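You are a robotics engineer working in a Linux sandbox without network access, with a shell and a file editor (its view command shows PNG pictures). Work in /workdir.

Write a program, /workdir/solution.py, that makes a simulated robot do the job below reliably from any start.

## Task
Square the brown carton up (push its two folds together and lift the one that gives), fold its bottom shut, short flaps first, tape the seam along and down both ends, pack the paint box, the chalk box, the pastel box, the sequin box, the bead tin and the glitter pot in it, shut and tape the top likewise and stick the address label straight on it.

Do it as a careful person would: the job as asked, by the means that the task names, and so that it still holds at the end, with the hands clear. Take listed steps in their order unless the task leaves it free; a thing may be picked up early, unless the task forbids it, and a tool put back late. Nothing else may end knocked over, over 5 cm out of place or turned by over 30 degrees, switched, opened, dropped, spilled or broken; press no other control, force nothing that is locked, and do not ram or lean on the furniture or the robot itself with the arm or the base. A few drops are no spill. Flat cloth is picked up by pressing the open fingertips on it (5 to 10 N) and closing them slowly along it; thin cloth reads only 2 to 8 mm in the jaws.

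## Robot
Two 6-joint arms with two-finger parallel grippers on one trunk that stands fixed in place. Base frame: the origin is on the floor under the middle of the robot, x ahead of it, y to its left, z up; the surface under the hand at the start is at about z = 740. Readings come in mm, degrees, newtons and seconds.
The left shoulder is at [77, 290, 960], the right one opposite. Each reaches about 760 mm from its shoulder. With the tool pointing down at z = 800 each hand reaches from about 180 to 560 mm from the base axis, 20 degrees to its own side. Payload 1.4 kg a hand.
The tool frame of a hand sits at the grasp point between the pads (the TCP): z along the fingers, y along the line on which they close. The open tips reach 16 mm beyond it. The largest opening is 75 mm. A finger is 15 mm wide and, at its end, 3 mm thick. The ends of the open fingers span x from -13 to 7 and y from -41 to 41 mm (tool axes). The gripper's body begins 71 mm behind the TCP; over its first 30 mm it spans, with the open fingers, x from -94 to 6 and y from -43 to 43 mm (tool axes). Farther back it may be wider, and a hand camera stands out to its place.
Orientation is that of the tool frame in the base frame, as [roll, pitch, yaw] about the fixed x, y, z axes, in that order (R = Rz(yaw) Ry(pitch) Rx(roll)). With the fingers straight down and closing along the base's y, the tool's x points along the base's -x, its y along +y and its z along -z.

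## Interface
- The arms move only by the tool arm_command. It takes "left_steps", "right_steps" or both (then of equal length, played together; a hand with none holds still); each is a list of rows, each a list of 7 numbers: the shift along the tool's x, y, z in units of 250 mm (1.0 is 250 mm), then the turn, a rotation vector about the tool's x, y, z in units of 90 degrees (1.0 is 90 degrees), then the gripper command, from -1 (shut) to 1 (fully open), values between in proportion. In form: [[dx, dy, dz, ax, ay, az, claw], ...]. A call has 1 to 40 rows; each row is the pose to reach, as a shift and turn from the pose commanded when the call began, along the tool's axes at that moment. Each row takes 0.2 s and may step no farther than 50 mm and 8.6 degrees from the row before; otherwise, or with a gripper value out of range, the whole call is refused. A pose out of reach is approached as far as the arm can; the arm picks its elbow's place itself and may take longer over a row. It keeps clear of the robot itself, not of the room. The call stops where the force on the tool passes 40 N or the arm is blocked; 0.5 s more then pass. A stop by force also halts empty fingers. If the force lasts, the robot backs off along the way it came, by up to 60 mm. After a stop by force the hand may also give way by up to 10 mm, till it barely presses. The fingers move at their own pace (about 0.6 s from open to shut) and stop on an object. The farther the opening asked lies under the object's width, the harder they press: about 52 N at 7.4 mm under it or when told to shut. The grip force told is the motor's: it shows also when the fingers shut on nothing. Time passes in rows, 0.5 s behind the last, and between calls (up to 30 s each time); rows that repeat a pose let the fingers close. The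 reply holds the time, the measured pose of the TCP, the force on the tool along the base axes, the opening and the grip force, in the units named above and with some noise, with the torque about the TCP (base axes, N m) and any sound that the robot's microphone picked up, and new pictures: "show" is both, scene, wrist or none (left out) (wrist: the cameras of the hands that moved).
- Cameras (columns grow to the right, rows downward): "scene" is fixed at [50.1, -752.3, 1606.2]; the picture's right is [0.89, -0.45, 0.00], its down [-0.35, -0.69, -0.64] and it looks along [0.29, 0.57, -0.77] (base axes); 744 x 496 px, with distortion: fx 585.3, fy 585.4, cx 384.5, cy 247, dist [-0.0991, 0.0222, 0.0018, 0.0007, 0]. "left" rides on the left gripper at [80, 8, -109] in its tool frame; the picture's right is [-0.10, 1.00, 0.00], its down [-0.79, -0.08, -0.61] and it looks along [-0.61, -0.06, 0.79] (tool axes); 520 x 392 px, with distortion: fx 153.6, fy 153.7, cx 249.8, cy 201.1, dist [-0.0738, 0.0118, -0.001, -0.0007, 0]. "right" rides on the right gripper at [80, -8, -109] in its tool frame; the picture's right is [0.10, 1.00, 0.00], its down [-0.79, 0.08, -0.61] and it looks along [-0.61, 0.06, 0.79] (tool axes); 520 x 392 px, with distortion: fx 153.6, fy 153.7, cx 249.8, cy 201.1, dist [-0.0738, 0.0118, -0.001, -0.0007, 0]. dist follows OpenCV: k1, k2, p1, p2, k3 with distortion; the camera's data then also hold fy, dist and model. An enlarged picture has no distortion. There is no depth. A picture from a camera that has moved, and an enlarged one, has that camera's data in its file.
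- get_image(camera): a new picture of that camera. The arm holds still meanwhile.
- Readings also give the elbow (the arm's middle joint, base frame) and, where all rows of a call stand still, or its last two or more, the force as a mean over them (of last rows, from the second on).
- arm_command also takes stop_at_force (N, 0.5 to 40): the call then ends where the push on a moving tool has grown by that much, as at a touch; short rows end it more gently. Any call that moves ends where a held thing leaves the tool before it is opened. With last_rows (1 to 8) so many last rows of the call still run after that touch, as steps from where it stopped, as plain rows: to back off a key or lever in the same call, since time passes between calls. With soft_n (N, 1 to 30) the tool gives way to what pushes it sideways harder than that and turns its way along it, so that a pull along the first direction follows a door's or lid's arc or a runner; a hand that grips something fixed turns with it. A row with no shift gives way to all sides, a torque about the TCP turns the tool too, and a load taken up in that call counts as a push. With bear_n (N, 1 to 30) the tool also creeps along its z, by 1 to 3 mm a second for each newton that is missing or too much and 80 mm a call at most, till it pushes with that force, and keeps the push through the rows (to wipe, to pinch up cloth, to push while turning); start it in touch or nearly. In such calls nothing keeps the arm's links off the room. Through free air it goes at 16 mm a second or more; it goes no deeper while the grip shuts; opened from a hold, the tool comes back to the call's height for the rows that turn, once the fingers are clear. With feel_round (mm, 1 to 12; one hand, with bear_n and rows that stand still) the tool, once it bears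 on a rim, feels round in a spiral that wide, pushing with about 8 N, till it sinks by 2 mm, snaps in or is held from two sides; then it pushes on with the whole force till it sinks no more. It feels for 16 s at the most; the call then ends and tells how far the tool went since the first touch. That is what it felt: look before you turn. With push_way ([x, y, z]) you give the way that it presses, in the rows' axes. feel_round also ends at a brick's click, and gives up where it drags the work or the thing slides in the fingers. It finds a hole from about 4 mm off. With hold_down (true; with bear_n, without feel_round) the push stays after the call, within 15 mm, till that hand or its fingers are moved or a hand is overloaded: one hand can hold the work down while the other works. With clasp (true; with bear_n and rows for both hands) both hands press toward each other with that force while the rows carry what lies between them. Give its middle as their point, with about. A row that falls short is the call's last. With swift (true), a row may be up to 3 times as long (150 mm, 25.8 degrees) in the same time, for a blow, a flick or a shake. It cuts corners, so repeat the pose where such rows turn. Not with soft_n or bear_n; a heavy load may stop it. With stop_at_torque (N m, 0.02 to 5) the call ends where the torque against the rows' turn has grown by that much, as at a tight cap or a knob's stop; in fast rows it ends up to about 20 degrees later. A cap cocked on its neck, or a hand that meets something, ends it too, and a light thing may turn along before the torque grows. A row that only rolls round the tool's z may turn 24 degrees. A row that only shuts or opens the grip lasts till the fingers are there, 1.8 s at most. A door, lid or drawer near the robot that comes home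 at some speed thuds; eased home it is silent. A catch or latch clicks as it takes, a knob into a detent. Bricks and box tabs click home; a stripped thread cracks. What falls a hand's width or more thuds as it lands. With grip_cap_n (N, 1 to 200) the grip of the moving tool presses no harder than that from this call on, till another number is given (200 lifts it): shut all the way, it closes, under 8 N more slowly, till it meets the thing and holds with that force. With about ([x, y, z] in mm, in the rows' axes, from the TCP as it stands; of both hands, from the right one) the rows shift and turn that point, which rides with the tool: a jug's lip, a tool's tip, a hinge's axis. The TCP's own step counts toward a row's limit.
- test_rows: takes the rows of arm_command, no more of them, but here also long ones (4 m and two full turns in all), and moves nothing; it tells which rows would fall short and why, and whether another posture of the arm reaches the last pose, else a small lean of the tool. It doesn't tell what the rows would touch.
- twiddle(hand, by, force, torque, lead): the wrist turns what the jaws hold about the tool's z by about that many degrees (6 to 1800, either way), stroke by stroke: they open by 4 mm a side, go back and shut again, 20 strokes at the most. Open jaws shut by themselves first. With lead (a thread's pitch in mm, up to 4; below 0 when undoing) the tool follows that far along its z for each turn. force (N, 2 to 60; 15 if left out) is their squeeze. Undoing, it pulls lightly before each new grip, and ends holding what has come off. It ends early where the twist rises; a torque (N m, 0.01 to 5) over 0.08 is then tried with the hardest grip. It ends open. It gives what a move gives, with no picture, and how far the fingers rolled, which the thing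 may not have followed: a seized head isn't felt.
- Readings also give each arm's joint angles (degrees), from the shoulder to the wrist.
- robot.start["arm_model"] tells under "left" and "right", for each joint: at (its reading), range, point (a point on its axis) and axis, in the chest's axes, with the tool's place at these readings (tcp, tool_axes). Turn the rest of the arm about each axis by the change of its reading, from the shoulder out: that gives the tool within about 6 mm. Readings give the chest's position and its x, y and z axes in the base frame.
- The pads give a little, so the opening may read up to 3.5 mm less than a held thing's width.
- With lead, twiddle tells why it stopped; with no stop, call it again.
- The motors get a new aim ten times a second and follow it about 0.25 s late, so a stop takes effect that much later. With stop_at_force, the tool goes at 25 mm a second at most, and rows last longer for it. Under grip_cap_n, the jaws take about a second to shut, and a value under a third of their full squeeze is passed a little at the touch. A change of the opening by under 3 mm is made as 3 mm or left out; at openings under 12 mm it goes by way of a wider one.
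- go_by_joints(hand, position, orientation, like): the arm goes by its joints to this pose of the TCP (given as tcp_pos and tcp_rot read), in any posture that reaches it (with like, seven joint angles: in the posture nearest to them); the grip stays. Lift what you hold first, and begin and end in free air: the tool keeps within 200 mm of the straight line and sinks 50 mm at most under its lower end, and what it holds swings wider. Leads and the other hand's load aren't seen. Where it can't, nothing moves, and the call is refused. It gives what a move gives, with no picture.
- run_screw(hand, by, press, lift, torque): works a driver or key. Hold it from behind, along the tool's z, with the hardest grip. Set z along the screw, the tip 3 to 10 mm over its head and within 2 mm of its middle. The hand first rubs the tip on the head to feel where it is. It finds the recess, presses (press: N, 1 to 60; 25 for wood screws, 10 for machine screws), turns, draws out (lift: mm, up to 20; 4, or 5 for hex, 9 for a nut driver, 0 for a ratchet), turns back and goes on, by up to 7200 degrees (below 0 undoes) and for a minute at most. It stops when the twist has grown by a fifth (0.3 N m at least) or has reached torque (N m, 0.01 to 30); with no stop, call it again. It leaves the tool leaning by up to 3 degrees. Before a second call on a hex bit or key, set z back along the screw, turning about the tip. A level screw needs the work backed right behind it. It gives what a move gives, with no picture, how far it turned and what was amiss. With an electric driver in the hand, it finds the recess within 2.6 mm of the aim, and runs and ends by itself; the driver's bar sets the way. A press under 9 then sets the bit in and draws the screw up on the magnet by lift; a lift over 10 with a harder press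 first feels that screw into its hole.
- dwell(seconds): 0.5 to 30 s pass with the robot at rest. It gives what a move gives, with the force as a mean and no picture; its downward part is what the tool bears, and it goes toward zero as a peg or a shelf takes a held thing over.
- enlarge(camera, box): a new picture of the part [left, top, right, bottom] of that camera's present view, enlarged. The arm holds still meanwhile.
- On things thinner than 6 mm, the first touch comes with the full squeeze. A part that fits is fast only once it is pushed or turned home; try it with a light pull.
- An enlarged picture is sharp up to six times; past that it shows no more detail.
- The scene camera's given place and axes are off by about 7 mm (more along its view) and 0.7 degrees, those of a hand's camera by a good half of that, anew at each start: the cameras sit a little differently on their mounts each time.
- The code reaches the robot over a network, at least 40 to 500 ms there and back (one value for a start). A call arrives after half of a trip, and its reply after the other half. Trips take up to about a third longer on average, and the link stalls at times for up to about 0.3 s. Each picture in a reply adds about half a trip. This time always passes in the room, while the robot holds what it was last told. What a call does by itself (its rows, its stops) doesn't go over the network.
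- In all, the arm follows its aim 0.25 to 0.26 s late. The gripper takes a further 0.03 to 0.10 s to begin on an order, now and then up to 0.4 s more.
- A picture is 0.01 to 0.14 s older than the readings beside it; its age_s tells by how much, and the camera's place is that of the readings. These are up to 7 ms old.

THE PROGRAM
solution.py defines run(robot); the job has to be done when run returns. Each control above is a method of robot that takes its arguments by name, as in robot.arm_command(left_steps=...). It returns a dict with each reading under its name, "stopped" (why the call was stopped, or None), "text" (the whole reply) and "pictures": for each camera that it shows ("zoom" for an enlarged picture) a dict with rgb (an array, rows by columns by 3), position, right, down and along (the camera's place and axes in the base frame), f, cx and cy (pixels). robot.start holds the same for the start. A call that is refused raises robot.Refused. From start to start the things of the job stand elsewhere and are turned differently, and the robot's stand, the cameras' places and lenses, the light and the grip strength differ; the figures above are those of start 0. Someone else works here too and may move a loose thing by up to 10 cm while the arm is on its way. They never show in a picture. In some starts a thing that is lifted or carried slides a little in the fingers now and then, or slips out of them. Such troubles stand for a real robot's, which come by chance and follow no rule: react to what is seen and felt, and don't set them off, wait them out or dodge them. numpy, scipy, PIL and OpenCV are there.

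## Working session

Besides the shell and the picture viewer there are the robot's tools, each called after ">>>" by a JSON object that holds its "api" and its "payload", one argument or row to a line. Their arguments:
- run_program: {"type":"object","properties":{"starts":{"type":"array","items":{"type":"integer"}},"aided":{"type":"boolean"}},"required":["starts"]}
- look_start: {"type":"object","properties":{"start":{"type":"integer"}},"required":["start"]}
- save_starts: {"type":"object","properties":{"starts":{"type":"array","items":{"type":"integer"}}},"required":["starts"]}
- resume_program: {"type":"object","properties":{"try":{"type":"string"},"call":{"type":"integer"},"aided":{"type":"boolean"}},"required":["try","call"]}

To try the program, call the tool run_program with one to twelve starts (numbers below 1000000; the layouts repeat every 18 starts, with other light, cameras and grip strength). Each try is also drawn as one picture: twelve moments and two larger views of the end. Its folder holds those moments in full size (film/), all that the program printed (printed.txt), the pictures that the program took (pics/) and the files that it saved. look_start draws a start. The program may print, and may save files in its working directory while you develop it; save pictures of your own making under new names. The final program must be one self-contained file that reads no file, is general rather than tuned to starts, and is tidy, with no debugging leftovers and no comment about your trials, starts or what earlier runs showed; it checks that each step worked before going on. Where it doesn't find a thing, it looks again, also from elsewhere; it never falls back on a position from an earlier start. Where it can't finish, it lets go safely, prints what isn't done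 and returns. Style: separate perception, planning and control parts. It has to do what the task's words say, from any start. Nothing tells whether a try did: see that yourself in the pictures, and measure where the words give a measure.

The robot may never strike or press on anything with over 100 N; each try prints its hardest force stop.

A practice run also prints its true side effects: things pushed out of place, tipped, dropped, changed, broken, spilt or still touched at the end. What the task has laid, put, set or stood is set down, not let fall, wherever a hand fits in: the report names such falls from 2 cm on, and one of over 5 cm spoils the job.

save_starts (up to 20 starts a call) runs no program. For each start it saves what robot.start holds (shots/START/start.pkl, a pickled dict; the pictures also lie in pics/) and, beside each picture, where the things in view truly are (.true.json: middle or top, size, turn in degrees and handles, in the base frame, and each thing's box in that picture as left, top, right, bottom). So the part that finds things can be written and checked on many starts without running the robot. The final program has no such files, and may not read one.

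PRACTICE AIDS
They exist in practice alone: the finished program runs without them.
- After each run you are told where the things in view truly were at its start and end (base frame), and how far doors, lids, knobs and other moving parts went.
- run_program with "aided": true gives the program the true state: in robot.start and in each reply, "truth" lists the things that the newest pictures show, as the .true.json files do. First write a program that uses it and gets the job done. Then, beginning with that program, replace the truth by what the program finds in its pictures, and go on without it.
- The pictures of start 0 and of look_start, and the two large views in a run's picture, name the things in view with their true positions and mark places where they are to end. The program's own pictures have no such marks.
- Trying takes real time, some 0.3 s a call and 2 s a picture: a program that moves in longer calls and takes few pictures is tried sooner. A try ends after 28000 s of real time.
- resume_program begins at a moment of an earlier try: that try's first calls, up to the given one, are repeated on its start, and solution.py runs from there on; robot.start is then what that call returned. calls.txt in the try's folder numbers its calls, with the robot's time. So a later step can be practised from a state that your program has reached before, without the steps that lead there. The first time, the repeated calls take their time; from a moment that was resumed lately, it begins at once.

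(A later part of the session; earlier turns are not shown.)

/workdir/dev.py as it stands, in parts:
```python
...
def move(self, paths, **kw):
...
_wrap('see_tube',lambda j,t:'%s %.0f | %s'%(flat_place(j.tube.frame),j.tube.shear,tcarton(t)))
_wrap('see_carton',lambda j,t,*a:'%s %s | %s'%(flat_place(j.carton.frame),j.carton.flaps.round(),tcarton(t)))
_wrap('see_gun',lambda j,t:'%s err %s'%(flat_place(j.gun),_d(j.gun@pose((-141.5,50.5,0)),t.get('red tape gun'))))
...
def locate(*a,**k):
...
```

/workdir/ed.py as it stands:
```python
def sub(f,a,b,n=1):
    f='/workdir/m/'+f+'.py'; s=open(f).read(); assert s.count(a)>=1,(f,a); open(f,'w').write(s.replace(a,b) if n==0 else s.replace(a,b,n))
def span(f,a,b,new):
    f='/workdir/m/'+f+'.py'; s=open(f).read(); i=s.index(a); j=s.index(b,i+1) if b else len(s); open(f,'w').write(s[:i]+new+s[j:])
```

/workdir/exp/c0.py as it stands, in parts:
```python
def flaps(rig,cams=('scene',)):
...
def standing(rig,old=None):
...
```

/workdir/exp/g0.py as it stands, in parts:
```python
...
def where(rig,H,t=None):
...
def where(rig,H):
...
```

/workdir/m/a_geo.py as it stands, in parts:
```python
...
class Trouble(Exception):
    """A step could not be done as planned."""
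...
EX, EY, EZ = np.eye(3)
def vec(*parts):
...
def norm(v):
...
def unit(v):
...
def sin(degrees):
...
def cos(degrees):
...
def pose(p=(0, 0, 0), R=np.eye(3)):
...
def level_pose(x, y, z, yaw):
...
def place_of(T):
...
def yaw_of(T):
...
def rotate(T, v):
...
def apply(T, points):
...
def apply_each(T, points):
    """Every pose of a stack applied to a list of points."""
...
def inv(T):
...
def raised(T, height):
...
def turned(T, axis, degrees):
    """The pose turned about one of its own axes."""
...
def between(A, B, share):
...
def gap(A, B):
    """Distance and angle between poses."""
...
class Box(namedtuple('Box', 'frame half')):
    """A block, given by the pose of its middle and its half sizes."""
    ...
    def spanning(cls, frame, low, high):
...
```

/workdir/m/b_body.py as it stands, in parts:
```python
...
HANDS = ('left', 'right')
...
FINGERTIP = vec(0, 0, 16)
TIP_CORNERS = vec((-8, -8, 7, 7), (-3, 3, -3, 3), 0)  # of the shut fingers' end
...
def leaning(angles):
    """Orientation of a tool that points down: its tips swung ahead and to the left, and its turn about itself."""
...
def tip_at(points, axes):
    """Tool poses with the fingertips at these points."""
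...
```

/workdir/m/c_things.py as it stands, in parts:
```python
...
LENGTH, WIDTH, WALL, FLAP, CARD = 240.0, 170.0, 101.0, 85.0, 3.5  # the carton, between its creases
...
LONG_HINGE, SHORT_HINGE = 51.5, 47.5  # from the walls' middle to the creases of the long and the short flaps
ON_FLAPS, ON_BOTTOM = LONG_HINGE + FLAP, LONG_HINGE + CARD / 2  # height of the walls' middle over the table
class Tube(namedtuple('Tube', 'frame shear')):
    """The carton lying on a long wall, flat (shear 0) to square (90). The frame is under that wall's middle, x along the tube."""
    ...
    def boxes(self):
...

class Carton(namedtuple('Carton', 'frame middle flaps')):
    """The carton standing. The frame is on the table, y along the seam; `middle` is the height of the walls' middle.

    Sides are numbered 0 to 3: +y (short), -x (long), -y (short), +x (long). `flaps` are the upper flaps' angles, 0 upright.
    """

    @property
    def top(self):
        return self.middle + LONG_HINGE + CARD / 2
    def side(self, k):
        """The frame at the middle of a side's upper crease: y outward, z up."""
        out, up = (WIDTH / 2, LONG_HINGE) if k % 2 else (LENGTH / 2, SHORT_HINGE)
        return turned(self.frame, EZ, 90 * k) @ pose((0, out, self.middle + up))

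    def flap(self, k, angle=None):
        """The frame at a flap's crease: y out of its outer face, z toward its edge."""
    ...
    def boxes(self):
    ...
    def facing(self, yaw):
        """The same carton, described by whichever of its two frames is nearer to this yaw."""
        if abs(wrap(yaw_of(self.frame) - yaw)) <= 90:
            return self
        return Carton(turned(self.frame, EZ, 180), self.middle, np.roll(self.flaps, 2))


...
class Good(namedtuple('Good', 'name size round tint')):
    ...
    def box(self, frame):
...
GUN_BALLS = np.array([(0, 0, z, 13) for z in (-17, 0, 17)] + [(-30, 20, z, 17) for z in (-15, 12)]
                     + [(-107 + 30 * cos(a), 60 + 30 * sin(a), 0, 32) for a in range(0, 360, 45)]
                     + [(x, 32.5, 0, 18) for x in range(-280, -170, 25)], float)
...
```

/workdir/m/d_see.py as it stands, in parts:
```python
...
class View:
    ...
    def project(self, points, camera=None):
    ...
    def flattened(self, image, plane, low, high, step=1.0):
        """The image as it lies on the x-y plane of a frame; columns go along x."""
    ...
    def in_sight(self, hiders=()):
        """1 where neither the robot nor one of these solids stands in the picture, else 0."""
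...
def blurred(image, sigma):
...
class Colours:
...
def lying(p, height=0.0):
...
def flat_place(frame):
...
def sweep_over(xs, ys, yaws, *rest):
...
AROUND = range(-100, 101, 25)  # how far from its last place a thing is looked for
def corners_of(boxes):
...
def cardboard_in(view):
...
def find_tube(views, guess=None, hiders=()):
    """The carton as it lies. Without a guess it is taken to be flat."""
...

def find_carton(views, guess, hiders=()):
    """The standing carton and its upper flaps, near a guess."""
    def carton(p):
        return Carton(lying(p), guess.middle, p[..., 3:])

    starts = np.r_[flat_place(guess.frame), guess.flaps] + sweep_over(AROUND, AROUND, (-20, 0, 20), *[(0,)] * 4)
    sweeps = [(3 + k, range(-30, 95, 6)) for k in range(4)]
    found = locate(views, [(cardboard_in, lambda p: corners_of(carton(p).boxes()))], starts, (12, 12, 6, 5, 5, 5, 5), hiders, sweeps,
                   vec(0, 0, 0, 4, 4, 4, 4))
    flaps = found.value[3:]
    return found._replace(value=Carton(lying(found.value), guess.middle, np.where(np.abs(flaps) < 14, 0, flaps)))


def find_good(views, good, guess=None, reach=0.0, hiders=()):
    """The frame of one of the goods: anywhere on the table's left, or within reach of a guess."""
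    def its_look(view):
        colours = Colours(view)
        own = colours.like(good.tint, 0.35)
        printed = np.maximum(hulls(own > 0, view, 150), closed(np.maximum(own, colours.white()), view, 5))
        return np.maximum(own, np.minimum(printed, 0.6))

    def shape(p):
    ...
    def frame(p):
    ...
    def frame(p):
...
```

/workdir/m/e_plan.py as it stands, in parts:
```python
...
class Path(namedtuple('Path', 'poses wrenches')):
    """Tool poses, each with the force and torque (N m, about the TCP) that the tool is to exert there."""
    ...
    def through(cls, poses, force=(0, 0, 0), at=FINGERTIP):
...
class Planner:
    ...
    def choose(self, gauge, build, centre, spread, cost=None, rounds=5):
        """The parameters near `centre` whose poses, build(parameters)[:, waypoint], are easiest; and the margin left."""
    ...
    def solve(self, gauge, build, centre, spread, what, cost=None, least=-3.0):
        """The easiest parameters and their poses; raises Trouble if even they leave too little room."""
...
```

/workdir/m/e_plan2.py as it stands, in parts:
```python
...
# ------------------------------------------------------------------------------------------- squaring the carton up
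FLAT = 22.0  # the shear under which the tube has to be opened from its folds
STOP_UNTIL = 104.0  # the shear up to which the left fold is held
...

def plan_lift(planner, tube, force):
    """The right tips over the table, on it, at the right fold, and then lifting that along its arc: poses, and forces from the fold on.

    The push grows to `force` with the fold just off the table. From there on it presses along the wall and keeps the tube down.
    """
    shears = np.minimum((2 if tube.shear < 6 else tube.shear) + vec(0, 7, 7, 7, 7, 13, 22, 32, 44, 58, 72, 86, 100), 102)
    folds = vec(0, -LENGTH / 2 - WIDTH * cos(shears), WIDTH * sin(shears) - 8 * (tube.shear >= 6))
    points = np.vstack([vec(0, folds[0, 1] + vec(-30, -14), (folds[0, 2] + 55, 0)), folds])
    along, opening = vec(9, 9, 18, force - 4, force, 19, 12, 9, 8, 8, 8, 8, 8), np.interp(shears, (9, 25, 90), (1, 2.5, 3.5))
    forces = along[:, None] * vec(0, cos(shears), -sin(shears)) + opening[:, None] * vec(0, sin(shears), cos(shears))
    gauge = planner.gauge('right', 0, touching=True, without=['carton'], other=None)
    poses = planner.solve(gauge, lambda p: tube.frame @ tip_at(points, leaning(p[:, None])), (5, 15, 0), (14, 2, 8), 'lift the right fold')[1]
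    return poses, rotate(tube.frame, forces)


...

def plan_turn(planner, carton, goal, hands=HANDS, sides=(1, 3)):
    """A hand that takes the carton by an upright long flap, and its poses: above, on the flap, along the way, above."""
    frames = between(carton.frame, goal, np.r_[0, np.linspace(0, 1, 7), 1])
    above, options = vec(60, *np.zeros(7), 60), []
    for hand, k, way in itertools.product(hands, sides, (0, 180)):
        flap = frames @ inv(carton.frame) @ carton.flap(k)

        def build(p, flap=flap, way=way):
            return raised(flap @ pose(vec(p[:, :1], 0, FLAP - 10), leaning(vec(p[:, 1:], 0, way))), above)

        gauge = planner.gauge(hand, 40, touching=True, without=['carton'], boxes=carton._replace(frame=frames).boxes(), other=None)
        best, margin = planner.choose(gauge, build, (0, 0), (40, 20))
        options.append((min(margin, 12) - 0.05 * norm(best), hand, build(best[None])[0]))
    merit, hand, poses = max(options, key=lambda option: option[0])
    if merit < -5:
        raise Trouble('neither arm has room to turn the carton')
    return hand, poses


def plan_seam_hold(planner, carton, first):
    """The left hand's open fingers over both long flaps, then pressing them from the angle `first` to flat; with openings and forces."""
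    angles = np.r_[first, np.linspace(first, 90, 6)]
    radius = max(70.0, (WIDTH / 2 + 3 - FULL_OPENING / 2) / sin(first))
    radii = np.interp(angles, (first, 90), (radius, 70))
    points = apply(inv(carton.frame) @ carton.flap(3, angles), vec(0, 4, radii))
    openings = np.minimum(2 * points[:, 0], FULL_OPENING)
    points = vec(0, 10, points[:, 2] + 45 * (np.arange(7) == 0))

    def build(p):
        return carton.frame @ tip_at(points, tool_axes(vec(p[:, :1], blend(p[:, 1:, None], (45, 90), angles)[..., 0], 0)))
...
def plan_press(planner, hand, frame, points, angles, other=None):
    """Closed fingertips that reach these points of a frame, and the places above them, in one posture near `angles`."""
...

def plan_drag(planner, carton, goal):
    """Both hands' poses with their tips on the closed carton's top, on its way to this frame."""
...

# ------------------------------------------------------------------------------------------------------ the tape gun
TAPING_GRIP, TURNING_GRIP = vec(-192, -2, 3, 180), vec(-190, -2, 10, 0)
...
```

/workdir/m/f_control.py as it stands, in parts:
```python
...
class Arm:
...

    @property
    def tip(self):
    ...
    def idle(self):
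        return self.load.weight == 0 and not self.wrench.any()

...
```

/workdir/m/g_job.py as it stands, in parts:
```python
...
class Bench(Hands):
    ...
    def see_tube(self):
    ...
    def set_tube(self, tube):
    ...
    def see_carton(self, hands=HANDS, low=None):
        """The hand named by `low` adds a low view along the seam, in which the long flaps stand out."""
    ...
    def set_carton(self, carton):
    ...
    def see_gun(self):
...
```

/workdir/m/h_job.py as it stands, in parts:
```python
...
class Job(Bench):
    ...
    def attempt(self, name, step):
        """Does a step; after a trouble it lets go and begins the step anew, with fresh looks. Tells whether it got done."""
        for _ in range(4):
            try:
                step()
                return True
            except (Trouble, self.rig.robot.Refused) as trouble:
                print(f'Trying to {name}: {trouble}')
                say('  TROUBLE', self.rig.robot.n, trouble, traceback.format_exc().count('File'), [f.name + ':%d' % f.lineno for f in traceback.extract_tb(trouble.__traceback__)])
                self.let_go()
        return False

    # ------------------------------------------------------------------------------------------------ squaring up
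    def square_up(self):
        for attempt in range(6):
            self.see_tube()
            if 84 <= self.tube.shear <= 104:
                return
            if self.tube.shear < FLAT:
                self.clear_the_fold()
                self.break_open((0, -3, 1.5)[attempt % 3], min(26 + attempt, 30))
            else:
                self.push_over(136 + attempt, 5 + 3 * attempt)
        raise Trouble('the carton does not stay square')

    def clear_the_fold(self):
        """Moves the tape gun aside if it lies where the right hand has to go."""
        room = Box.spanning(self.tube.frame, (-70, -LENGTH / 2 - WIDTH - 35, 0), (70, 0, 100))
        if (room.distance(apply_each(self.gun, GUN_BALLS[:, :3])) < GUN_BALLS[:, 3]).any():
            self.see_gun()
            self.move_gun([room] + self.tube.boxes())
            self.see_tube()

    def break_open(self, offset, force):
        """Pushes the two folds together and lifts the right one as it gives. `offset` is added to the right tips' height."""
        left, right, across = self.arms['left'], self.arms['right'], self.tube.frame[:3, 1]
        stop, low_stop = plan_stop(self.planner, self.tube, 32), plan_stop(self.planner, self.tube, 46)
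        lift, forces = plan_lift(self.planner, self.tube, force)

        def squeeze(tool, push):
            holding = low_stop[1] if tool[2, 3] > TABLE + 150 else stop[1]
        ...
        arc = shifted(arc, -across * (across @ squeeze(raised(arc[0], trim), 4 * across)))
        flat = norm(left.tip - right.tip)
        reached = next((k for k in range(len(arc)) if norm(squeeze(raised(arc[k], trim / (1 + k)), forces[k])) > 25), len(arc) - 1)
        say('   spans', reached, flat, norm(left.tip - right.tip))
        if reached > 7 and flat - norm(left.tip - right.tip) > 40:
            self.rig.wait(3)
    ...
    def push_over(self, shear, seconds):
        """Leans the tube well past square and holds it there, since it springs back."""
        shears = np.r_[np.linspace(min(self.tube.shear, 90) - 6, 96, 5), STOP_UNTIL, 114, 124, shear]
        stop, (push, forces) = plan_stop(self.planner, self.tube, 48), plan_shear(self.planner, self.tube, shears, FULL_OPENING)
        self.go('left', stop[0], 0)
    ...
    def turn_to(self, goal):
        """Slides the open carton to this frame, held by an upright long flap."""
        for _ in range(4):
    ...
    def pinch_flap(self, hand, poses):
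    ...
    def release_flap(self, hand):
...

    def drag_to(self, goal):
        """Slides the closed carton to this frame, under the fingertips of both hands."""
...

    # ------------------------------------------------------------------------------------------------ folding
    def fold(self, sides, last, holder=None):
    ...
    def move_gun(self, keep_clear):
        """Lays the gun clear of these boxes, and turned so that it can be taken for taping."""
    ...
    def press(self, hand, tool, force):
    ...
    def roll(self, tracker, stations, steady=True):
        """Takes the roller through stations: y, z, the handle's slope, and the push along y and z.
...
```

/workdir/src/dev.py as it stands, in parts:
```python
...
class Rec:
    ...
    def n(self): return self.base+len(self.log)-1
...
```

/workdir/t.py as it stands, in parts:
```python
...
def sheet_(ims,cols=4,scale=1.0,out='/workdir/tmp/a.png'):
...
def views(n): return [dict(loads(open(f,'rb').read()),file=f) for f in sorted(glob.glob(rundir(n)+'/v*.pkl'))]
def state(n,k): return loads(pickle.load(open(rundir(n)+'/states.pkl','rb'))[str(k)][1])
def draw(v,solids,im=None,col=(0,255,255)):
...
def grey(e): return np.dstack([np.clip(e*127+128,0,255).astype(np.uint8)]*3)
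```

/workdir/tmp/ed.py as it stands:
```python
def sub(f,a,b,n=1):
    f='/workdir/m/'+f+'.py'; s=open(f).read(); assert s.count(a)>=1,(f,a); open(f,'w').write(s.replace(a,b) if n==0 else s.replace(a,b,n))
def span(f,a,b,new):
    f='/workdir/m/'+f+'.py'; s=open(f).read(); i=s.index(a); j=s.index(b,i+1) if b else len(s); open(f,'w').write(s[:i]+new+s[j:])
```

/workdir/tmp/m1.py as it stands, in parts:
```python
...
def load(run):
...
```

```bash
cd /workdir && W=130 ./L | grep -v "  mv\| mv" ; cat show
```

```text
runs/075_start5
== 3 stand it bottom up call 122 t 289 real 0
 fit [371 37 14 93] 0.94 0.97
 SEE 126 tube [370.7 37.1 14.2] 93 | T0 mid [368 51 828.5] yaw 13.8 bb:0 bt:0 lb:0 lw:93 rb:-0
 W 130 T0 bb:0 bt:0 fb:1 lb:0 lt:1 lw:93 rb:-0
 W 134 T0 mid [368 51 828.5] yaw 13.8 bb:0 bt:0 lb:0 lt:1 lw:93 rb:-0 rt:-0
 W 138 T0 mid [368 51 828.5] yaw 13.8 bb:0 bt:0 ft:0 lb:0 lt:1 lw:93 rb:-0 rt:-0
 W 142 T0 mid [372 52 828.5] yaw 14.3 bb:0 bt:0 fb:1 lb:0 lt:1 lw:94 rb:-0 rt:-0
 W 147 T86 mid [416.5 -29.5 887.5] yaw -4.0 fb:1 lb:0 lt:1 lw:77 rb:-0 rt:-0
 W 151 T90 mid [417 -29.5 876.5] yaw -3.8 fb:1 lb:0 lt:1 lw:77 rb:-0 rt:-0
 fit [413 -36 -3 10 -1 8 10] 0.89 0.94
 SEE 158 carton [413.3 -36.2 -3.3] [0 0 0 0] | T90 mid [413 -30.5 876 ] yaw -3.8 bb:0 fb:1 lb:0 lw:77 rb:-0 rt:-0
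== end call 158 t 341 real 54 views 4
#!/bin/bash
# montage of the last run's snaps
cd /workdir; ./py - "$@" <<'P'
from t import *
import sys
d=rundir() if not os.environ.get('RUN') else glob.glob('/workdir/runs/'+os.environ['RUN']+'*')[0]
fs=sorted(glob.glob(d+'/snap*.png')); a=sys.argv[1:]
fs=fs[int(a[2]):int(a[3])] if len(a)>2 else fs
sheet_([text(cv2.imread(f)[:,:,::-1],f[-8:-4]) for f in fs],int(a[0]) if a else 3,float(a[1]) if len(a)>1 else 0.5); print(len(fs))
P
```

```bash
cd /workdir && ./show 3 0.55 3 6; W=130 ./L | grep " mv"; ./py - <<'E'
from t import *
j=state((74,5),3)[0]; print(flat_place(j.sheet), flat_place(j.gun), j.tube.shear, state((75,5),4)[0].station)
E
```

```text
3
 mv 123 l [248 139 1067] err [1 2 -1] 1d F [1 1 -1] w [0 0 0] o 0.0
 mv 125 r [257 -81 1064] err [1 3 1] 0d F [0 1 1] w [0 0 0] o 74.5
 mv 127 l [324 207 886] err [-3 -2 -1] 0d F [-0 1 1] w [0 0 0] o 0.0
 mv 133 r [413 -126 887] err [2 -2 1] 0d F [1 0 0] w [0 0 0] o 0.0
 mv 137 l [335 186 830] err [1 2 3] 1d F [-1 1 2] w [0 0 0] o 0.0
 mv 137 r [406 -101 827] err [1 -1 1] 0d F [2 -2 -0] w [0 0 0] o 0.0
 mv 141 l [337 162 830] err [-3 2 3] 1d F [-3 10 3] w [2 -6 0] o 0.0
 mv 141 r [399 -75 830] err [-0 1 3] 1d F [1 -6 1] w [-2 6 0] o 0.0
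 mv 146 l [431 85 887] err [1 3 3] 0d F [0 7 1] w [-1 -6 0] o 0.0
 mv 146 r [409 -162 884] err [-0 -0 -1] 1d F [-2 -6 2] w [1 6 0] o 0.0
 mv 150 l [432 84 875] err [2 3 2] 0d F [1 8 1] w [-1 -6 0] o 0.0
 mv 150 r [410 -162 874] err [2 -1 1] 1d F [-3 -5 2] w [1 6 0] o 0.0
 mv 154 l [434 130 929] err [-0 -1 -4] 0d F [-1 -3 -2] w [0 0 0] o 0.0
 mv 154 r [403 -211 930] err [-1 0 -4] 1d F [1 -2 -2] w [0 0 0] o 0.0
 mv 155 l [321 84 1107] err [0 1 -3] 1d F [0 -1 1] w [0 0 0] o 0.0
 mv 157 r [318 -131 1088] err [3 2 -1] 0d F [1 -1 1] w [0 0 0] o 0.0
[567.5  18.4 -87.6] [ 448.  -320.9   35. ] 93.31400401519508 [419.5 -40. ]
```

View /workdir/tmp/a.png

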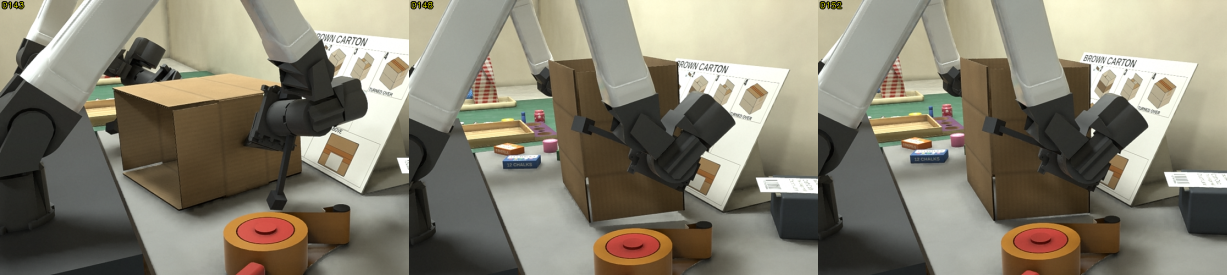

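```bash
cd /workdir && ./py - <<'E'
from ed import *
span('c_things',"class Carton(","    @property",'''class Carton(namedtuple('Carton', 'frame middle flaps skew', defaults=[0.0])):
    """The carton standing. The frame is on the table, y along the seam; `middle` is the height of the walls' middle.

    Sides are numbered 0 to 3: +y (short), -x (long), -y (short), +x (long). `flaps` are the upper flaps' angles, 0 upright.
    `skew` is how far the short walls are turned from square.
    """

''')
sub('c_things',"""        out, up = (WIDTH / 2, LONG_HINGE) if k % 2 else (LENGTH / 2, SHORT_HINGE)
        return turned(self.frame, EZ, 90 * k) @ pose((0, out, self.middle + up))
""","""        if k % 2:
            return self.frame @ level_pose((k - 2) * WIDTH / 2 * cos(self.skew), (k - 2) * WIDTH / 2 * sin(self.skew), self.middle + LONG_HINGE, 90 * k)
        return self.frame @ level_pose(0, (1 - k) * LENGTH / 2, self.middle + SHORT_HINGE, 90 * k + self.skew)
""")
sub('c_things',"return Carton(turned(self.frame, EZ, 180), self.middle, np.roll(self.flaps, 2))","return self._replace(frame=turned(self.frame, EZ, 180), flaps=np.roll(self.flaps, 2))")
span('d_see',"def find_carton(","def find_good",'''def find_carton(views, guess, hiders=()):
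    """The standing carton and its upper flaps, near a guess. It can be out of square only while all its flaps are straight."""
    def carton(p):
        return Carton(lying(p), guess.middle, p[..., 3:7], loose * p[..., 7])

    loose = guess.middle == ON_FLAPS and guess.flaps.max() < 40
    starts = np.r_[flat_place(guess.frame), guess.flaps, 0] + sweep_over(AROUND, AROUND, (-20, 0, 20), *[(0,)] * 5)
    sweeps = [(7, range(-40, 41, 5))] * loose + [(3 + k, range(-30, 95, 6)) for k in range(4)]
    found = locate(views, [(cardboard_in, lambda p: corners_of(carton(p).boxes()))], starts, (12, 12, 6, 5, 5, 5, 5, 8), hiders, sweeps,
                   vec(0, 0, 0, 4, 4, 4, 4, 2))
    best = carton(found.value)
    return found._replace(value=best._replace(flaps=np.where(np.abs(best.flaps) < 14, 0, best.flaps)))


''')
sub('f_control',"return self.load.weight == 0 and not self.wrench.any()","return self.load.weight == 0 and not self.wrench.any() and self.opening < self.asked_opening + 1.2")
span('e_plan2',"FLAT = 22.0","def plan_lift",'''FLAT, AJAR = 6.0, 38.0  # the shears under which the tube counts as flat, and under which it has to be lifted by its fold
STOP_UNTIL = 104.0  # the shear up to which the left fold is held
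NEAREST_TUBE = 340.0  # how far from the robot the tube has to lie


def plan_stop(planner, tube, upright):
    """The left tips over the table next to the left fold, on it, and out of the leaning tube's way.

    The flat tube gives only if `upright` tips meet it between its two layers, so their foremost corner is to be at that height.
    """
    points = vec(0, LENGTH / 2 + 4, 0) + vec(0, (25, 0, 40), (70, 0, 50))

    def cost(poses):
        corners = rotate(inv(tube.frame) @ poses[:, :1], TIP_CORNERS)
        foremost = np.exp(-corners[..., 1])
        return 3 * np.abs((foremost * corners[..., 2]).sum(-1) / foremost.sum(-1) - corners[..., 2].min(-1) - 2.6) * upright

    def build(p):
        return tube.frame @ tip_at(points, leaning(p[:, None]))

    gauge = planner.gauge('left', 0, touching=True, other=None)
    return planner.solve(gauge, build, (8, -32 if upright else -48, 0), (14, 6 if upright else 4, 18), 'hold the left fold', cost)[1]


''')
span('e_plan2',"    shears = np.minimum((2 if","    forces = along",'''    flat = tube.shear < FLAT
    shears = np.minimum((2 if flat else tube.shear) + vec(0, 7, 7, 7, 7, 13, 22, 32, 44, 58, 72, 86, 100), 102)
    folds = vec(0, -LENGTH / 2 - WIDTH * cos(shears), WIDTH * sin(shears) - (0 if flat else 6))
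    points = np.vstack([vec(0, folds[0, 1] + vec(-30, -14), (folds[0, 2] + 55, 0)), folds])
    along = np.minimum(vec(9, 9, 18, force - 4, force, 19, 12, 9, 8, 8, 8, 8, 8), force if flat else 8)
    opening = np.interp(shears, (9, 25, 90), (1, 2.5, 3.5))
''')
span('e_plan2',"def plan_turn(","def plan_seam_hold",'''def plan_pinch(planner, hand, moving, k, along, other=None):
    """How a hand pinches the upright long flap k of a moving carton, near this place along the seam.

    Gives the merit of that, and the poses: above the flap, on it along the way, and above it.
    """
    above, options = vec(60, *np.zeros(len(moving.frame) - 2), 60), []
    gauge = planner.gauge(hand, 40, touching=True, without=['carton'], boxes=moving.boxes(), other=other)
    for way in (0, 180):
        def build(p, way=way):
            return raised(moving.flap(k) @ pose(vec(np.clip(p[:, :1], -100, 100), 0, FLAP - 10), leaning(vec(p[:, 1:], 0, way))), above)

        best, margin = planner.choose(gauge, build, (along * (2 - k), 0), (40, 20))
        options.append((min(margin, 12) - 0.05 * norm(best - (along * (2 - k), 0)), build(best[None])[0]))
    return max(options, key=lambda option: option[0])


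def plan_turn(planner, carton, goal, hands=HANDS, sides=(1, 3)):
    """A hand that takes the carton to this frame by a long flap, and its poses."""
    moving = carton._replace(frame=between(carton.frame, goal, np.r_[0, np.linspace(0, 1, 7), 1]))
    options = [(*plan_pinch(planner, hand, moving, k, 0), hand) for hand, k in itertools.product(hands, sides)]
    merit, poses, hand = max(options, key=lambda option: option[0])
    if merit < -5:
        raise Trouble('neither arm has room to turn the carton')
    return hand, poses


def plan_unskew(planner, carton, overshoot):
    """Both hands' poses as each holds a long flap and they shear the carton past square and back to it."""
    skews = carton.skew * vec(1, 1, 0.5, 0, 0, 0, 0) - np.sign(carton.skew) * overshoot * vec(0, 0, 0, 0, 1, 0, 0)
    moving, options = carton._replace(frame=np.tile(carton.frame, (len(skews), 1, 1)), skew=skews), []
    for k in (1, 3):
        merit, left = plan_pinch(planner, 'left', moving, k, 70)
        second_merit, right = plan_pinch(planner, 'right', moving, 4 - k, -70, left)
        options.append((min(merit, second_merit), {'left': left, 'right': right}))
    merit, plans = max(options, key=lambda option: option[0])
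    if merit < -8:
        raise Trouble('the arms have no room to square the standing carton')
    return plans


''')
span('e_plan2',"def plan_drag(","# ------------------------------------------------------------------------------------------------------ the tape gun",'''def plan_drag(planner, frame, goal, points):
    """Both hands' poses with their tips on these two points of a thing, on its way from one frame to the other."""
    frames = between(frame, goal, np.linspace(0, 1, 7))
    left = plan_press(planner, 'left', pose(), apply(frames, points[0]), (-60, 55, 0))
    return {'left': left, 'right': plan_press(planner, 'right', pose(), apply(frames, points[1]), (45, 55, 0), left)}


''')
span('h_job',"    def square_up(","    def break_open",'''    def square_up(self):
        for attempt in range(7):
            self.see_tube()
            if 84 <= self.tube.shear <= 104:
                return
            if self.tube.shear >= AJAR:
                self.push_over(136, 3 + 2 * attempt)
            elif self.make_room():
                self.break_open((0, -3, 1.5)[attempt % 3], min(26 + attempt, 30))
        raise Trouble('the carton does not stay square')

    def make_room(self):
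        """Moves the tape gun from where the right hand has to go, or the flat tube away from the robot; tells if neither was needed."""
        short = max(NEAREST_TUBE - self.tube.frame[0, 3], 0)
        goal = self.tube.frame @ pose(short * EX)
        room = [Box.spanning(goal, (-70, -LENGTH / 2 - WIDTH - 35, 0), (70, 0, 100))] + Tube(goal, 2).boxes() * (short > 30)
        if any((box.distance(apply_each(self.gun, GUN_BALLS[:, :3])) < GUN_BALLS[:, 3]).any() for box in room):
            self.see_gun()
            self.move_gun(room + self.tube.boxes())
        elif short > 30 and self.tube.shear < FLAT:
            self.drag(self.tube.frame, goal, vec(70, (30, -170), (9, 11)))
            self.set_tube(self.tube._replace(frame=goal))
        else:
            return True
        return False

''')
sub('h_job',"stop, low_stop = plan_stop(self.planner, self.tube, 32), plan_stop(self.planner, self.tube, 46)","stop, low_stop = plan_stop(self.planner, self.tube, self.tube.shear < FLAT), plan_stop(self.planner, self.tube, False)")
sub('h_job',"plan_stop(self.planner, self.tube, 48)","plan_stop(self.planner, self.tube, False)")
sub('h_job',"""        flat = norm(left.tip - right.tip)
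""","")
sub('h_job',"reached, flat, norm(","reached, norm(")
sub('h_job',"if reached > 7 and flat - norm(left.tip - right.tip) > 40:","if reached > 7 and norm(left.tip - right.tip) < LENGTH + WIDTH - 38:")
sub('h_job',"""        for _ in range(4):
            self.see_carton()
            self.set_carton(self.carton.facing(yaw_of(goal)))
            distance, angle = gap(self.carton.frame, goal)
            if distance < 16 and angle < 5:
                return
            hand, poses = plan_turn(self.planner, self.carton, goal)
            self.pinch_flap(hand, poses)
            self.move({hand: poses[2:-1]}, step=12, turn=3, hold=2)
            self.set_carton(self.carton._replace(frame=goal))
            self.release_flap(hand)
        raise Trouble('the carton could not be turned')
""","""        for attempt in range(6):
            self.see_carton()
            self.set_carton(self.carton.facing(yaw_of(goal)))
            distance, angle = gap(self.carton.frame, goal)
            if abs(self.carton.skew) > 6 and angle < 25:
                plans, result = plan_unskew(self.planner, self.carton, 8 + 6 * attempt), self.carton._replace(skew=0.0)
            elif distance > 16 or angle > 5:
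                plans, result = dict([plan_turn(self.planner, self.carton, goal)]), self.carton._replace(frame=goal)
            else:
                return
            for hand, poses in plans.items():
                self.pinch_flap(hand, poses)
            self.move({hand: poses[2:-1] for hand, poses in plans.items()}, step=10, turn=3, hold=2)
            self.set_carton(result)
            for hand in plans:
                self.release_flap(hand)
        raise Trouble('the carton could not be set right')
""")
sub('h_job','"""Slides the open carton to this frame, held by an upright long flap."""','"""Slides the open carton to this frame and keeps it square, held by its upright long flaps."""')
span('h_job',"    def drag_to(","    # ------------------------------------------------------------------------------------------------ folding",'''    def drag(self, frame, goal, points):
        """Slides a thing from one frame to the other, under the fingertips of both hands."""
        plans = plan_drag(self.planner, frame, goal, points)
        for hand in HANDS:
            self.press(hand, plans[hand][0], 8)
        self.move({hand: Path.through(plans[hand][1:], -8 * EZ + 2 * unit(place_of(goal - frame))) for hand in HANDS}, step=8, hold=2)
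        self.move({hand: raised(plans[hand][-1], vec(3, 40)) for hand in HANDS}, step=8)

    def drag_to(self, goal):
        """Slides the closed carton to this frame."""
        for _ in range(4):
            self.see_carton()
            self.set_carton(self.carton.facing(yaw_of(goal)))
            distance, angle = gap(self.carton.frame, goal)
            if distance < 20 and angle < 6:
                return
            self.drag(self.carton.frame, goal, vec(0, (90, -90), self.carton.top))
            self.set_carton(self.carton._replace(frame=goal))
        raise Trouble('the carton could not be slid into place')

''')
E
grep -n "def level_pose" -A4 m/a_geo.py; grep -n "def between" -A8 m/a_geo.py; sed -i "s/lambda j,t,\*a:'%s %s | %s'%(flat_place(j.carton.frame),j.carton.flaps.round(),tcarton(t))/lambda j,t,*a:'%s %s sk %.0f | %s'%(flat_place(j.carton.frame),j.carton.flaps.round(),j.carton.skew,tcarton(t))/" dev.py
cat > tmp/h1.py <<'E'
from t import *
def ab(t): return {n[13:]:k['now'] for n,k in t.items() if 'left wall' in n or 'right wall' in n}
V=[v for v in views((74,0)) if 57<=int(v['file'][-7:-4])<=60]
f=find_tube([v['view'] for v in V]); print(flat_place(f.value.frame),f.value.shear,f[1:])
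for run,ns in (((74,5),(136,138)),((74,5),(140,142)),((74,5),(152,154)),((74,5),(189,191)),((74,5),(269,271)),((74,1),None),((74,6),None),((74,7),None)):
    V=views(run); j=state(run,4)[0]
    V=[v for v in V if int(v['file'][-7:-4]) in ns] if ns else [v for v in V if v['tag']=='4'][:2]
    t0=time.time(); f=find_carton([v['view'] for v in V],j.carton._replace(flaps=np.zeros(4))); c=f.value
    print(run,flat_place(c.frame),c.flaps,'%.0f'%c.skew,'%.2f %.2f'%f[1:],ab({**V[0]['truth'],**V[1]['truth']}),'%.1fs'%(time.time()-t0))
j=state((74,5),4)[0]
for sk in (-18,15):
    P=plan_unskew(j.planner,j.carton._replace(skew=sk,flaps=np.zeros(4)),14); print({h:apply(p[1],FINGERTIP).round() for h,p in P.items()})
j=state((74,3),2)[0]
for up in (True,False): T=plan_stop(j.planner,j.tube,up)[1]; print(rotate(inv(j.tube.frame),T[:3,2]).round(2)*100)
E
./py tmp/h1.py
```

```text
83:def level_pose(x, y, z, yaw):
84-    return pose(vec(x, y, z), rot(EZ, yaw))
85-
86-
87-def place_of(T):
126:def between(A, B, share):
127-    turn = from_rotvec(np.multiply.outer(share, rotvec(A[:3, :3].T @ B[:3, :3])))
128-    return pose(place_of(A) + np.multiply.outer(share, place_of(B) - place_of(A)), A[:3, :3] @ turn)
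129-
130-
131-def gap(A, B):
132-    """Distance and angle between poses."""
133-    trace = np.einsum('...ij,...ij', A[..., :3, :3], B[..., :3, :3])
134-    return norm(place_of(A) - place_of(B)), np.degrees(np.arccos(np.clip((trace - 1) / 2, -1, 1)))
[ 315.5 -105.     0.4] 1.9891719297367723 (0.7143295407295227, 0.9729662274531973)Traceback (most recent call last):
  File "/workdir/tmp/h1.py", line 8, in <module>
    t0=time.time(); f=find_carton([v['view'] for v in V],j.carton._replace(flaps=np.zeros(4))); c=f.value
                      ~~~~~~~~~~~^^^^^^^^^^^^^^^^^^^^^^^^^^^^^^^^^^^^^^^^^^^^^^^^^^^^^^^^^^^^^
  File "/workdir/m/d_see.py", line 394, in find_carton
    sweeps = [(7, range(-40, 41, 5))] * loose + [(3 + k, range(-30, 95, 6)) for k in range(4)]
             ~~~~~~~~~~~~~~~~~~~~~~~~~^~~~~~~
TypeError: can't multiply sequence by non-int of type 'numpy.bool'
```

```bash
cd /workdir && sed -i 's/loose = guess.middle == ON_FLAPS and guess.flaps.max() < 40/loose = bool(guess.middle == ON_FLAPS and guess.flaps.max() < 40)/' m/d_see.py && ./py tmp/h1.py; ./py - <<'E'
from t import *
V=[v for v in views((74,0)) if 57<=int(v['file'][-7:-4])<=60]
ims=[]
for v in V:
    w=v['view']; print(place_of(w.pose)); im=(w.rgb*(0.4+0.6*w.in_sight())[...,None]).astype(np.uint8)
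    for x,c in ((140,(255,0,0)),(150,(0,255,0)),(160,(0,0,255))):
        p=w.project(vec(x,np.linspace(-300,200,30),893)); cv2.polylines(im,[p.astype(np.int32)],False,c,1)
    ims+=[im]
sheet_(ims,2,0.9)
E
```

```text
[ 315.5 -105.     0.4] 1.9891719297367723 (0.7143295407295227, 0.9729662274531973)
(74, 5) [411.1 -37.2  -3. ] [0. 0. 0. 0.] -18 0.94 0.96 {'right wall': 72.4, 'left wall': 72.4} 1.5s
(74, 5) [410.8 -38.   -2.8] [ 0. 36.  0.  0.] -18 0.94 0.97 {'right wall': 72.4, 'left wall': 72.4} 1.4s
(74, 5) [418.1 -46.6  -5.3] [0. 0. 0. 0.] -9 0.91 0.95 {'left wall': 79.5, 'right wall': 79.5} 1.5s
(74, 5) [ 406.7 -102.9    4.4] [ 0.   0.   0.  16.2] -25 0.91 0.97 {'left wall': 63.7, 'right wall': 63.7} 1.4s
(74, 5) [397.2 -29.9  36.2] [ 25.1   0.   24.2 -16. ] -39 0.73 0.91 {'left wall': 40.9, 'right wall': 40.9} 1.0s
(74, 1) [ 420.1 -117.7   -4.3] [0. 0. 0. 0.] -7 0.95 0.97 {'right wall': 82.6, 'left wall': 82.6} 1.3s
(74, 6) [419.1 -39.   -4.3] [0. 0. 0. 0.] -0 0.92 0.96 {'right wall': 89.9, 'left wall': 89.9} 1.6s
(74, 7) [420.4 -86.2  -4. ] [0. 0. 0. 0.] -8 0.95 0.97 {'right wall': 81.9, 'left wall': 81.9} 1.4s
{'left': array([496., -15., 997.]), 'right': array([334., -47., 990.])}
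{'left': array([499.,  32., 997.]), 'right': array([331., -90., 990.])}
[ 12. -32. -94.]
[ 28. -56. -78.]
[ 123.7    9.2 1115.5]
[ 116.7 -259.7 1099.8]
```

View /workdir/tmp/a.png

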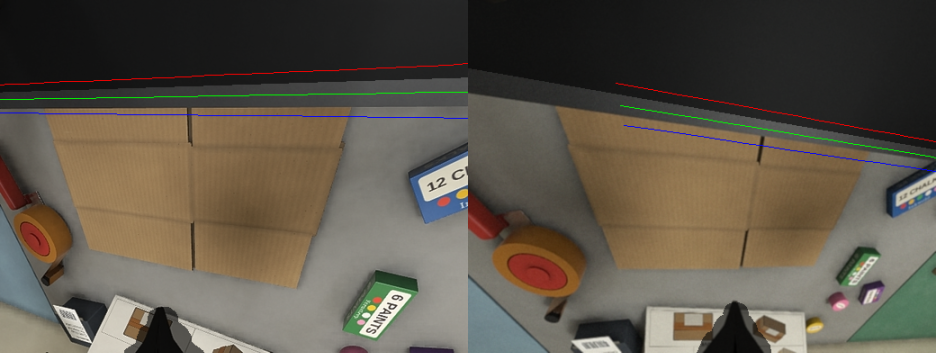

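```bash
cd /workdir && ./py - <<'E'
from t import *
ims=[]
for run in ((74,1),(74,3),(74,5),(74,6),(74,7),(68,2)):
    V=[v for v in views(run) if v['tag']=='1'][0]
    w=V['view']; im=w.rgb.copy(); print(place_of(w.pose))
    for x,c in ((140,(255,0,0)),(150,(0,255,0)),(160,(0,0,255))):
        p=w.project(vec(x,np.linspace(-300,200,30),893)); cv2.polylines(im,[p.astype(np.int32)],False,c,1)
    ims+=[im[:200]]
V=[v for v in views((74,5)) if int(v['file'][-7:-4]) in (140,142)]
j=state((74,5),4)[0]; c=find_carton([v['view'] for v in V],j.carton._replace(flaps=np.zeros(4))).value
sheet_(ims,3,0.8,'tmp/b.png'); ims=[]
for v in V: w=v['view']; ims+=[draw(w,corners_of(c.boxes())),grey(cardboard_in(w)*w.in_sight())]
sheet_(ims,4,0.6,'tmp/c.png')
sheet_([cv2.imread('tmp/b.png')[:,:,::-1],cv2.imread('tmp/c.png')[:,:,::-1]],1)
E
```

```text
[ 196.1  134.9 1100.4]
[ 195.3  131.9 1098.6]
[ 196.3  128.8 1102.2]
[ 197.6  128.6 1104.4]
[ 194.1  134.2 1105.7]
[ 188.7  127.1 1109.9]
```

View /workdir/tmp/a.png

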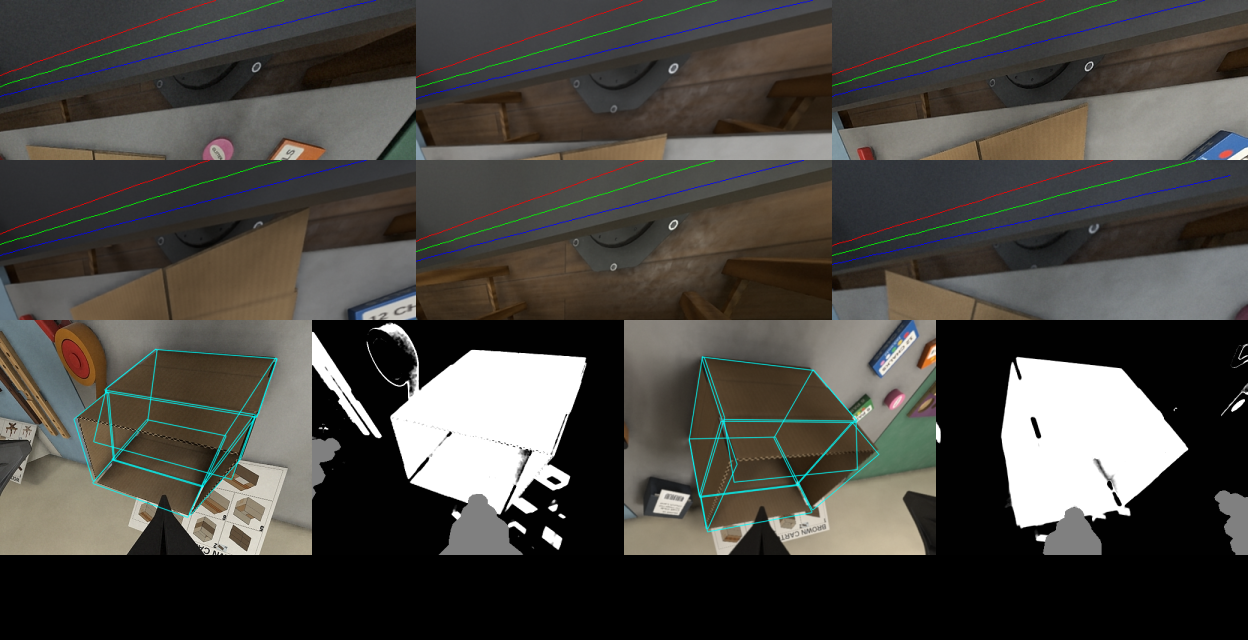

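```bash
cd /workdir && ./py - <<'E'
from t import *
from scipy.signal import find_peaks
for run in ((74,0),(74,6)):
  seen=set()
  for v in views(run):
    if v['tag'] not in '1234': continue
    w=v['view']; c=place_of(w.pose)
    g=blurred(np.log(w.rgb.astype(np.float32).sum(-1)+20),0.7)
    F=w.flattened(g,pose((0,0,893)),(100,c[1]-120),(230,c[1]+120),0.5); ok=w.flattened(np.ones_like(g),pose((0,0,893)),(100,c[1]-120),(230,c[1]+120),0.5)>0.99
    D=np.where(ok[:,4:]&ok[:,:-4],np.abs(F[:,4:]-F[:,:-4]),np.nan); rows=np.isfinite(D).mean(1)>0.5
    if rows.sum()<100 or round(c[0]/15) in seen: continue
    seen.add(round(c[0]/15))
    p=np.nan_to_num(np.nanmedian(D[rows],0)); k,_=find_peaks(p,height=0.03,distance=4)
    print(run,c.round(),[(101+i/2,round(float(p[i]),2)) for i in k.tolist()][:4])
E
```

```text
(74, 0) [ 193.  129. 1103.] [(166.0, 0.2), (173.0, 0.14), (180.0, 0.06), (202.5, 0.05)]
(74, 0) [ 124. -234. 1101.] [(156.0, 0.36), (174.5, 0.04), (177.0, 0.05)]
(74, 0) [ 139. -384. 1062.] [(159.0, 0.17), (178.5, 0.04), (182.0, 0.05)]
(74, 0) [ 273.  416. 1190.] [(172.5, 0.39), (187.5, 0.09), (191.0, 0.07), (195.5, 0.16)]
(74, 0) [  84. -276. 1072.] [(148.5, 0.47), (153.0, 0.04), (156.0, 0.05), (208.0, 0.04)]
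(74, 0) [ 159.   30. 1111.] [(161.5, 0.14), (167.0, 0.08), (193.0, 0.04)]
(74, 0) [ 105. -268. 1097.] [(153.0, 0.47), (171.5, 0.03)]
(74, 0) [ 221.   42. 1083.] [(173.0, 0.26), (183.5, 0.2), (188.0, 0.31), (194.5, 0.09)]
(74, 0) [ 184.   10. 1092.] [(165.0, 0.1), (171.5, 0.13), (176.5, 0.1)]
(74, 6) [ 198.  129. 1104.] [(168.0, 0.13), (174.0, 0.2), (177.5, 0.05), (180.0, 0.08)]
(74, 6) [ 120. -232. 1101.] [(153.0, 0.53), (155.5, 0.07), (159.0, 0.17), (162.0, 0.86)]
(74, 6) [ 143. -388. 1061.] [(157.0, 0.22), (159.0, 0.08), (162.5, 0.06), (168.5, 0.91)]
(74, 6) [ 268.  414. 1186.] [(177.5, 0.41), (191.5, 0.15), (200.0, 0.06), (210.0, 0.03)]
(74, 6) [ 107.  167. 1093.] [(108.0, 0.06), (155.0, 0.44), (158.0, 0.3)]
(74, 6) [ 184. -154. 1097.] [(165.0, 0.47), (170.0, 0.24), (172.0, 0.17), (174.5, 0.04)]
(74, 6) [ 136.  214. 1137.] [(159.5, 0.33), (162.5, 0.03), (166.0, 0.04), (172.5, 0.12)]
(74, 6) [ 209. -168. 1129.] [(107.0, 0.03), (169.0, 0.65), (176.5, 0.24), (180.5, 0.04)]
(74, 6) [ 162.  291. 1126.] [(164.5, 0.4), (168.5, 0.04), (173.5, 0.11), (182.5, 0.03)]
(74, 6) [ 218. -140. 1153.] [(170.5, 0.6), (173.0, 0.04), (179.0, 0.35), (184.5, 0.04)]<stdin>:13: RuntimeWarning: All-NaN slice encountered
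```

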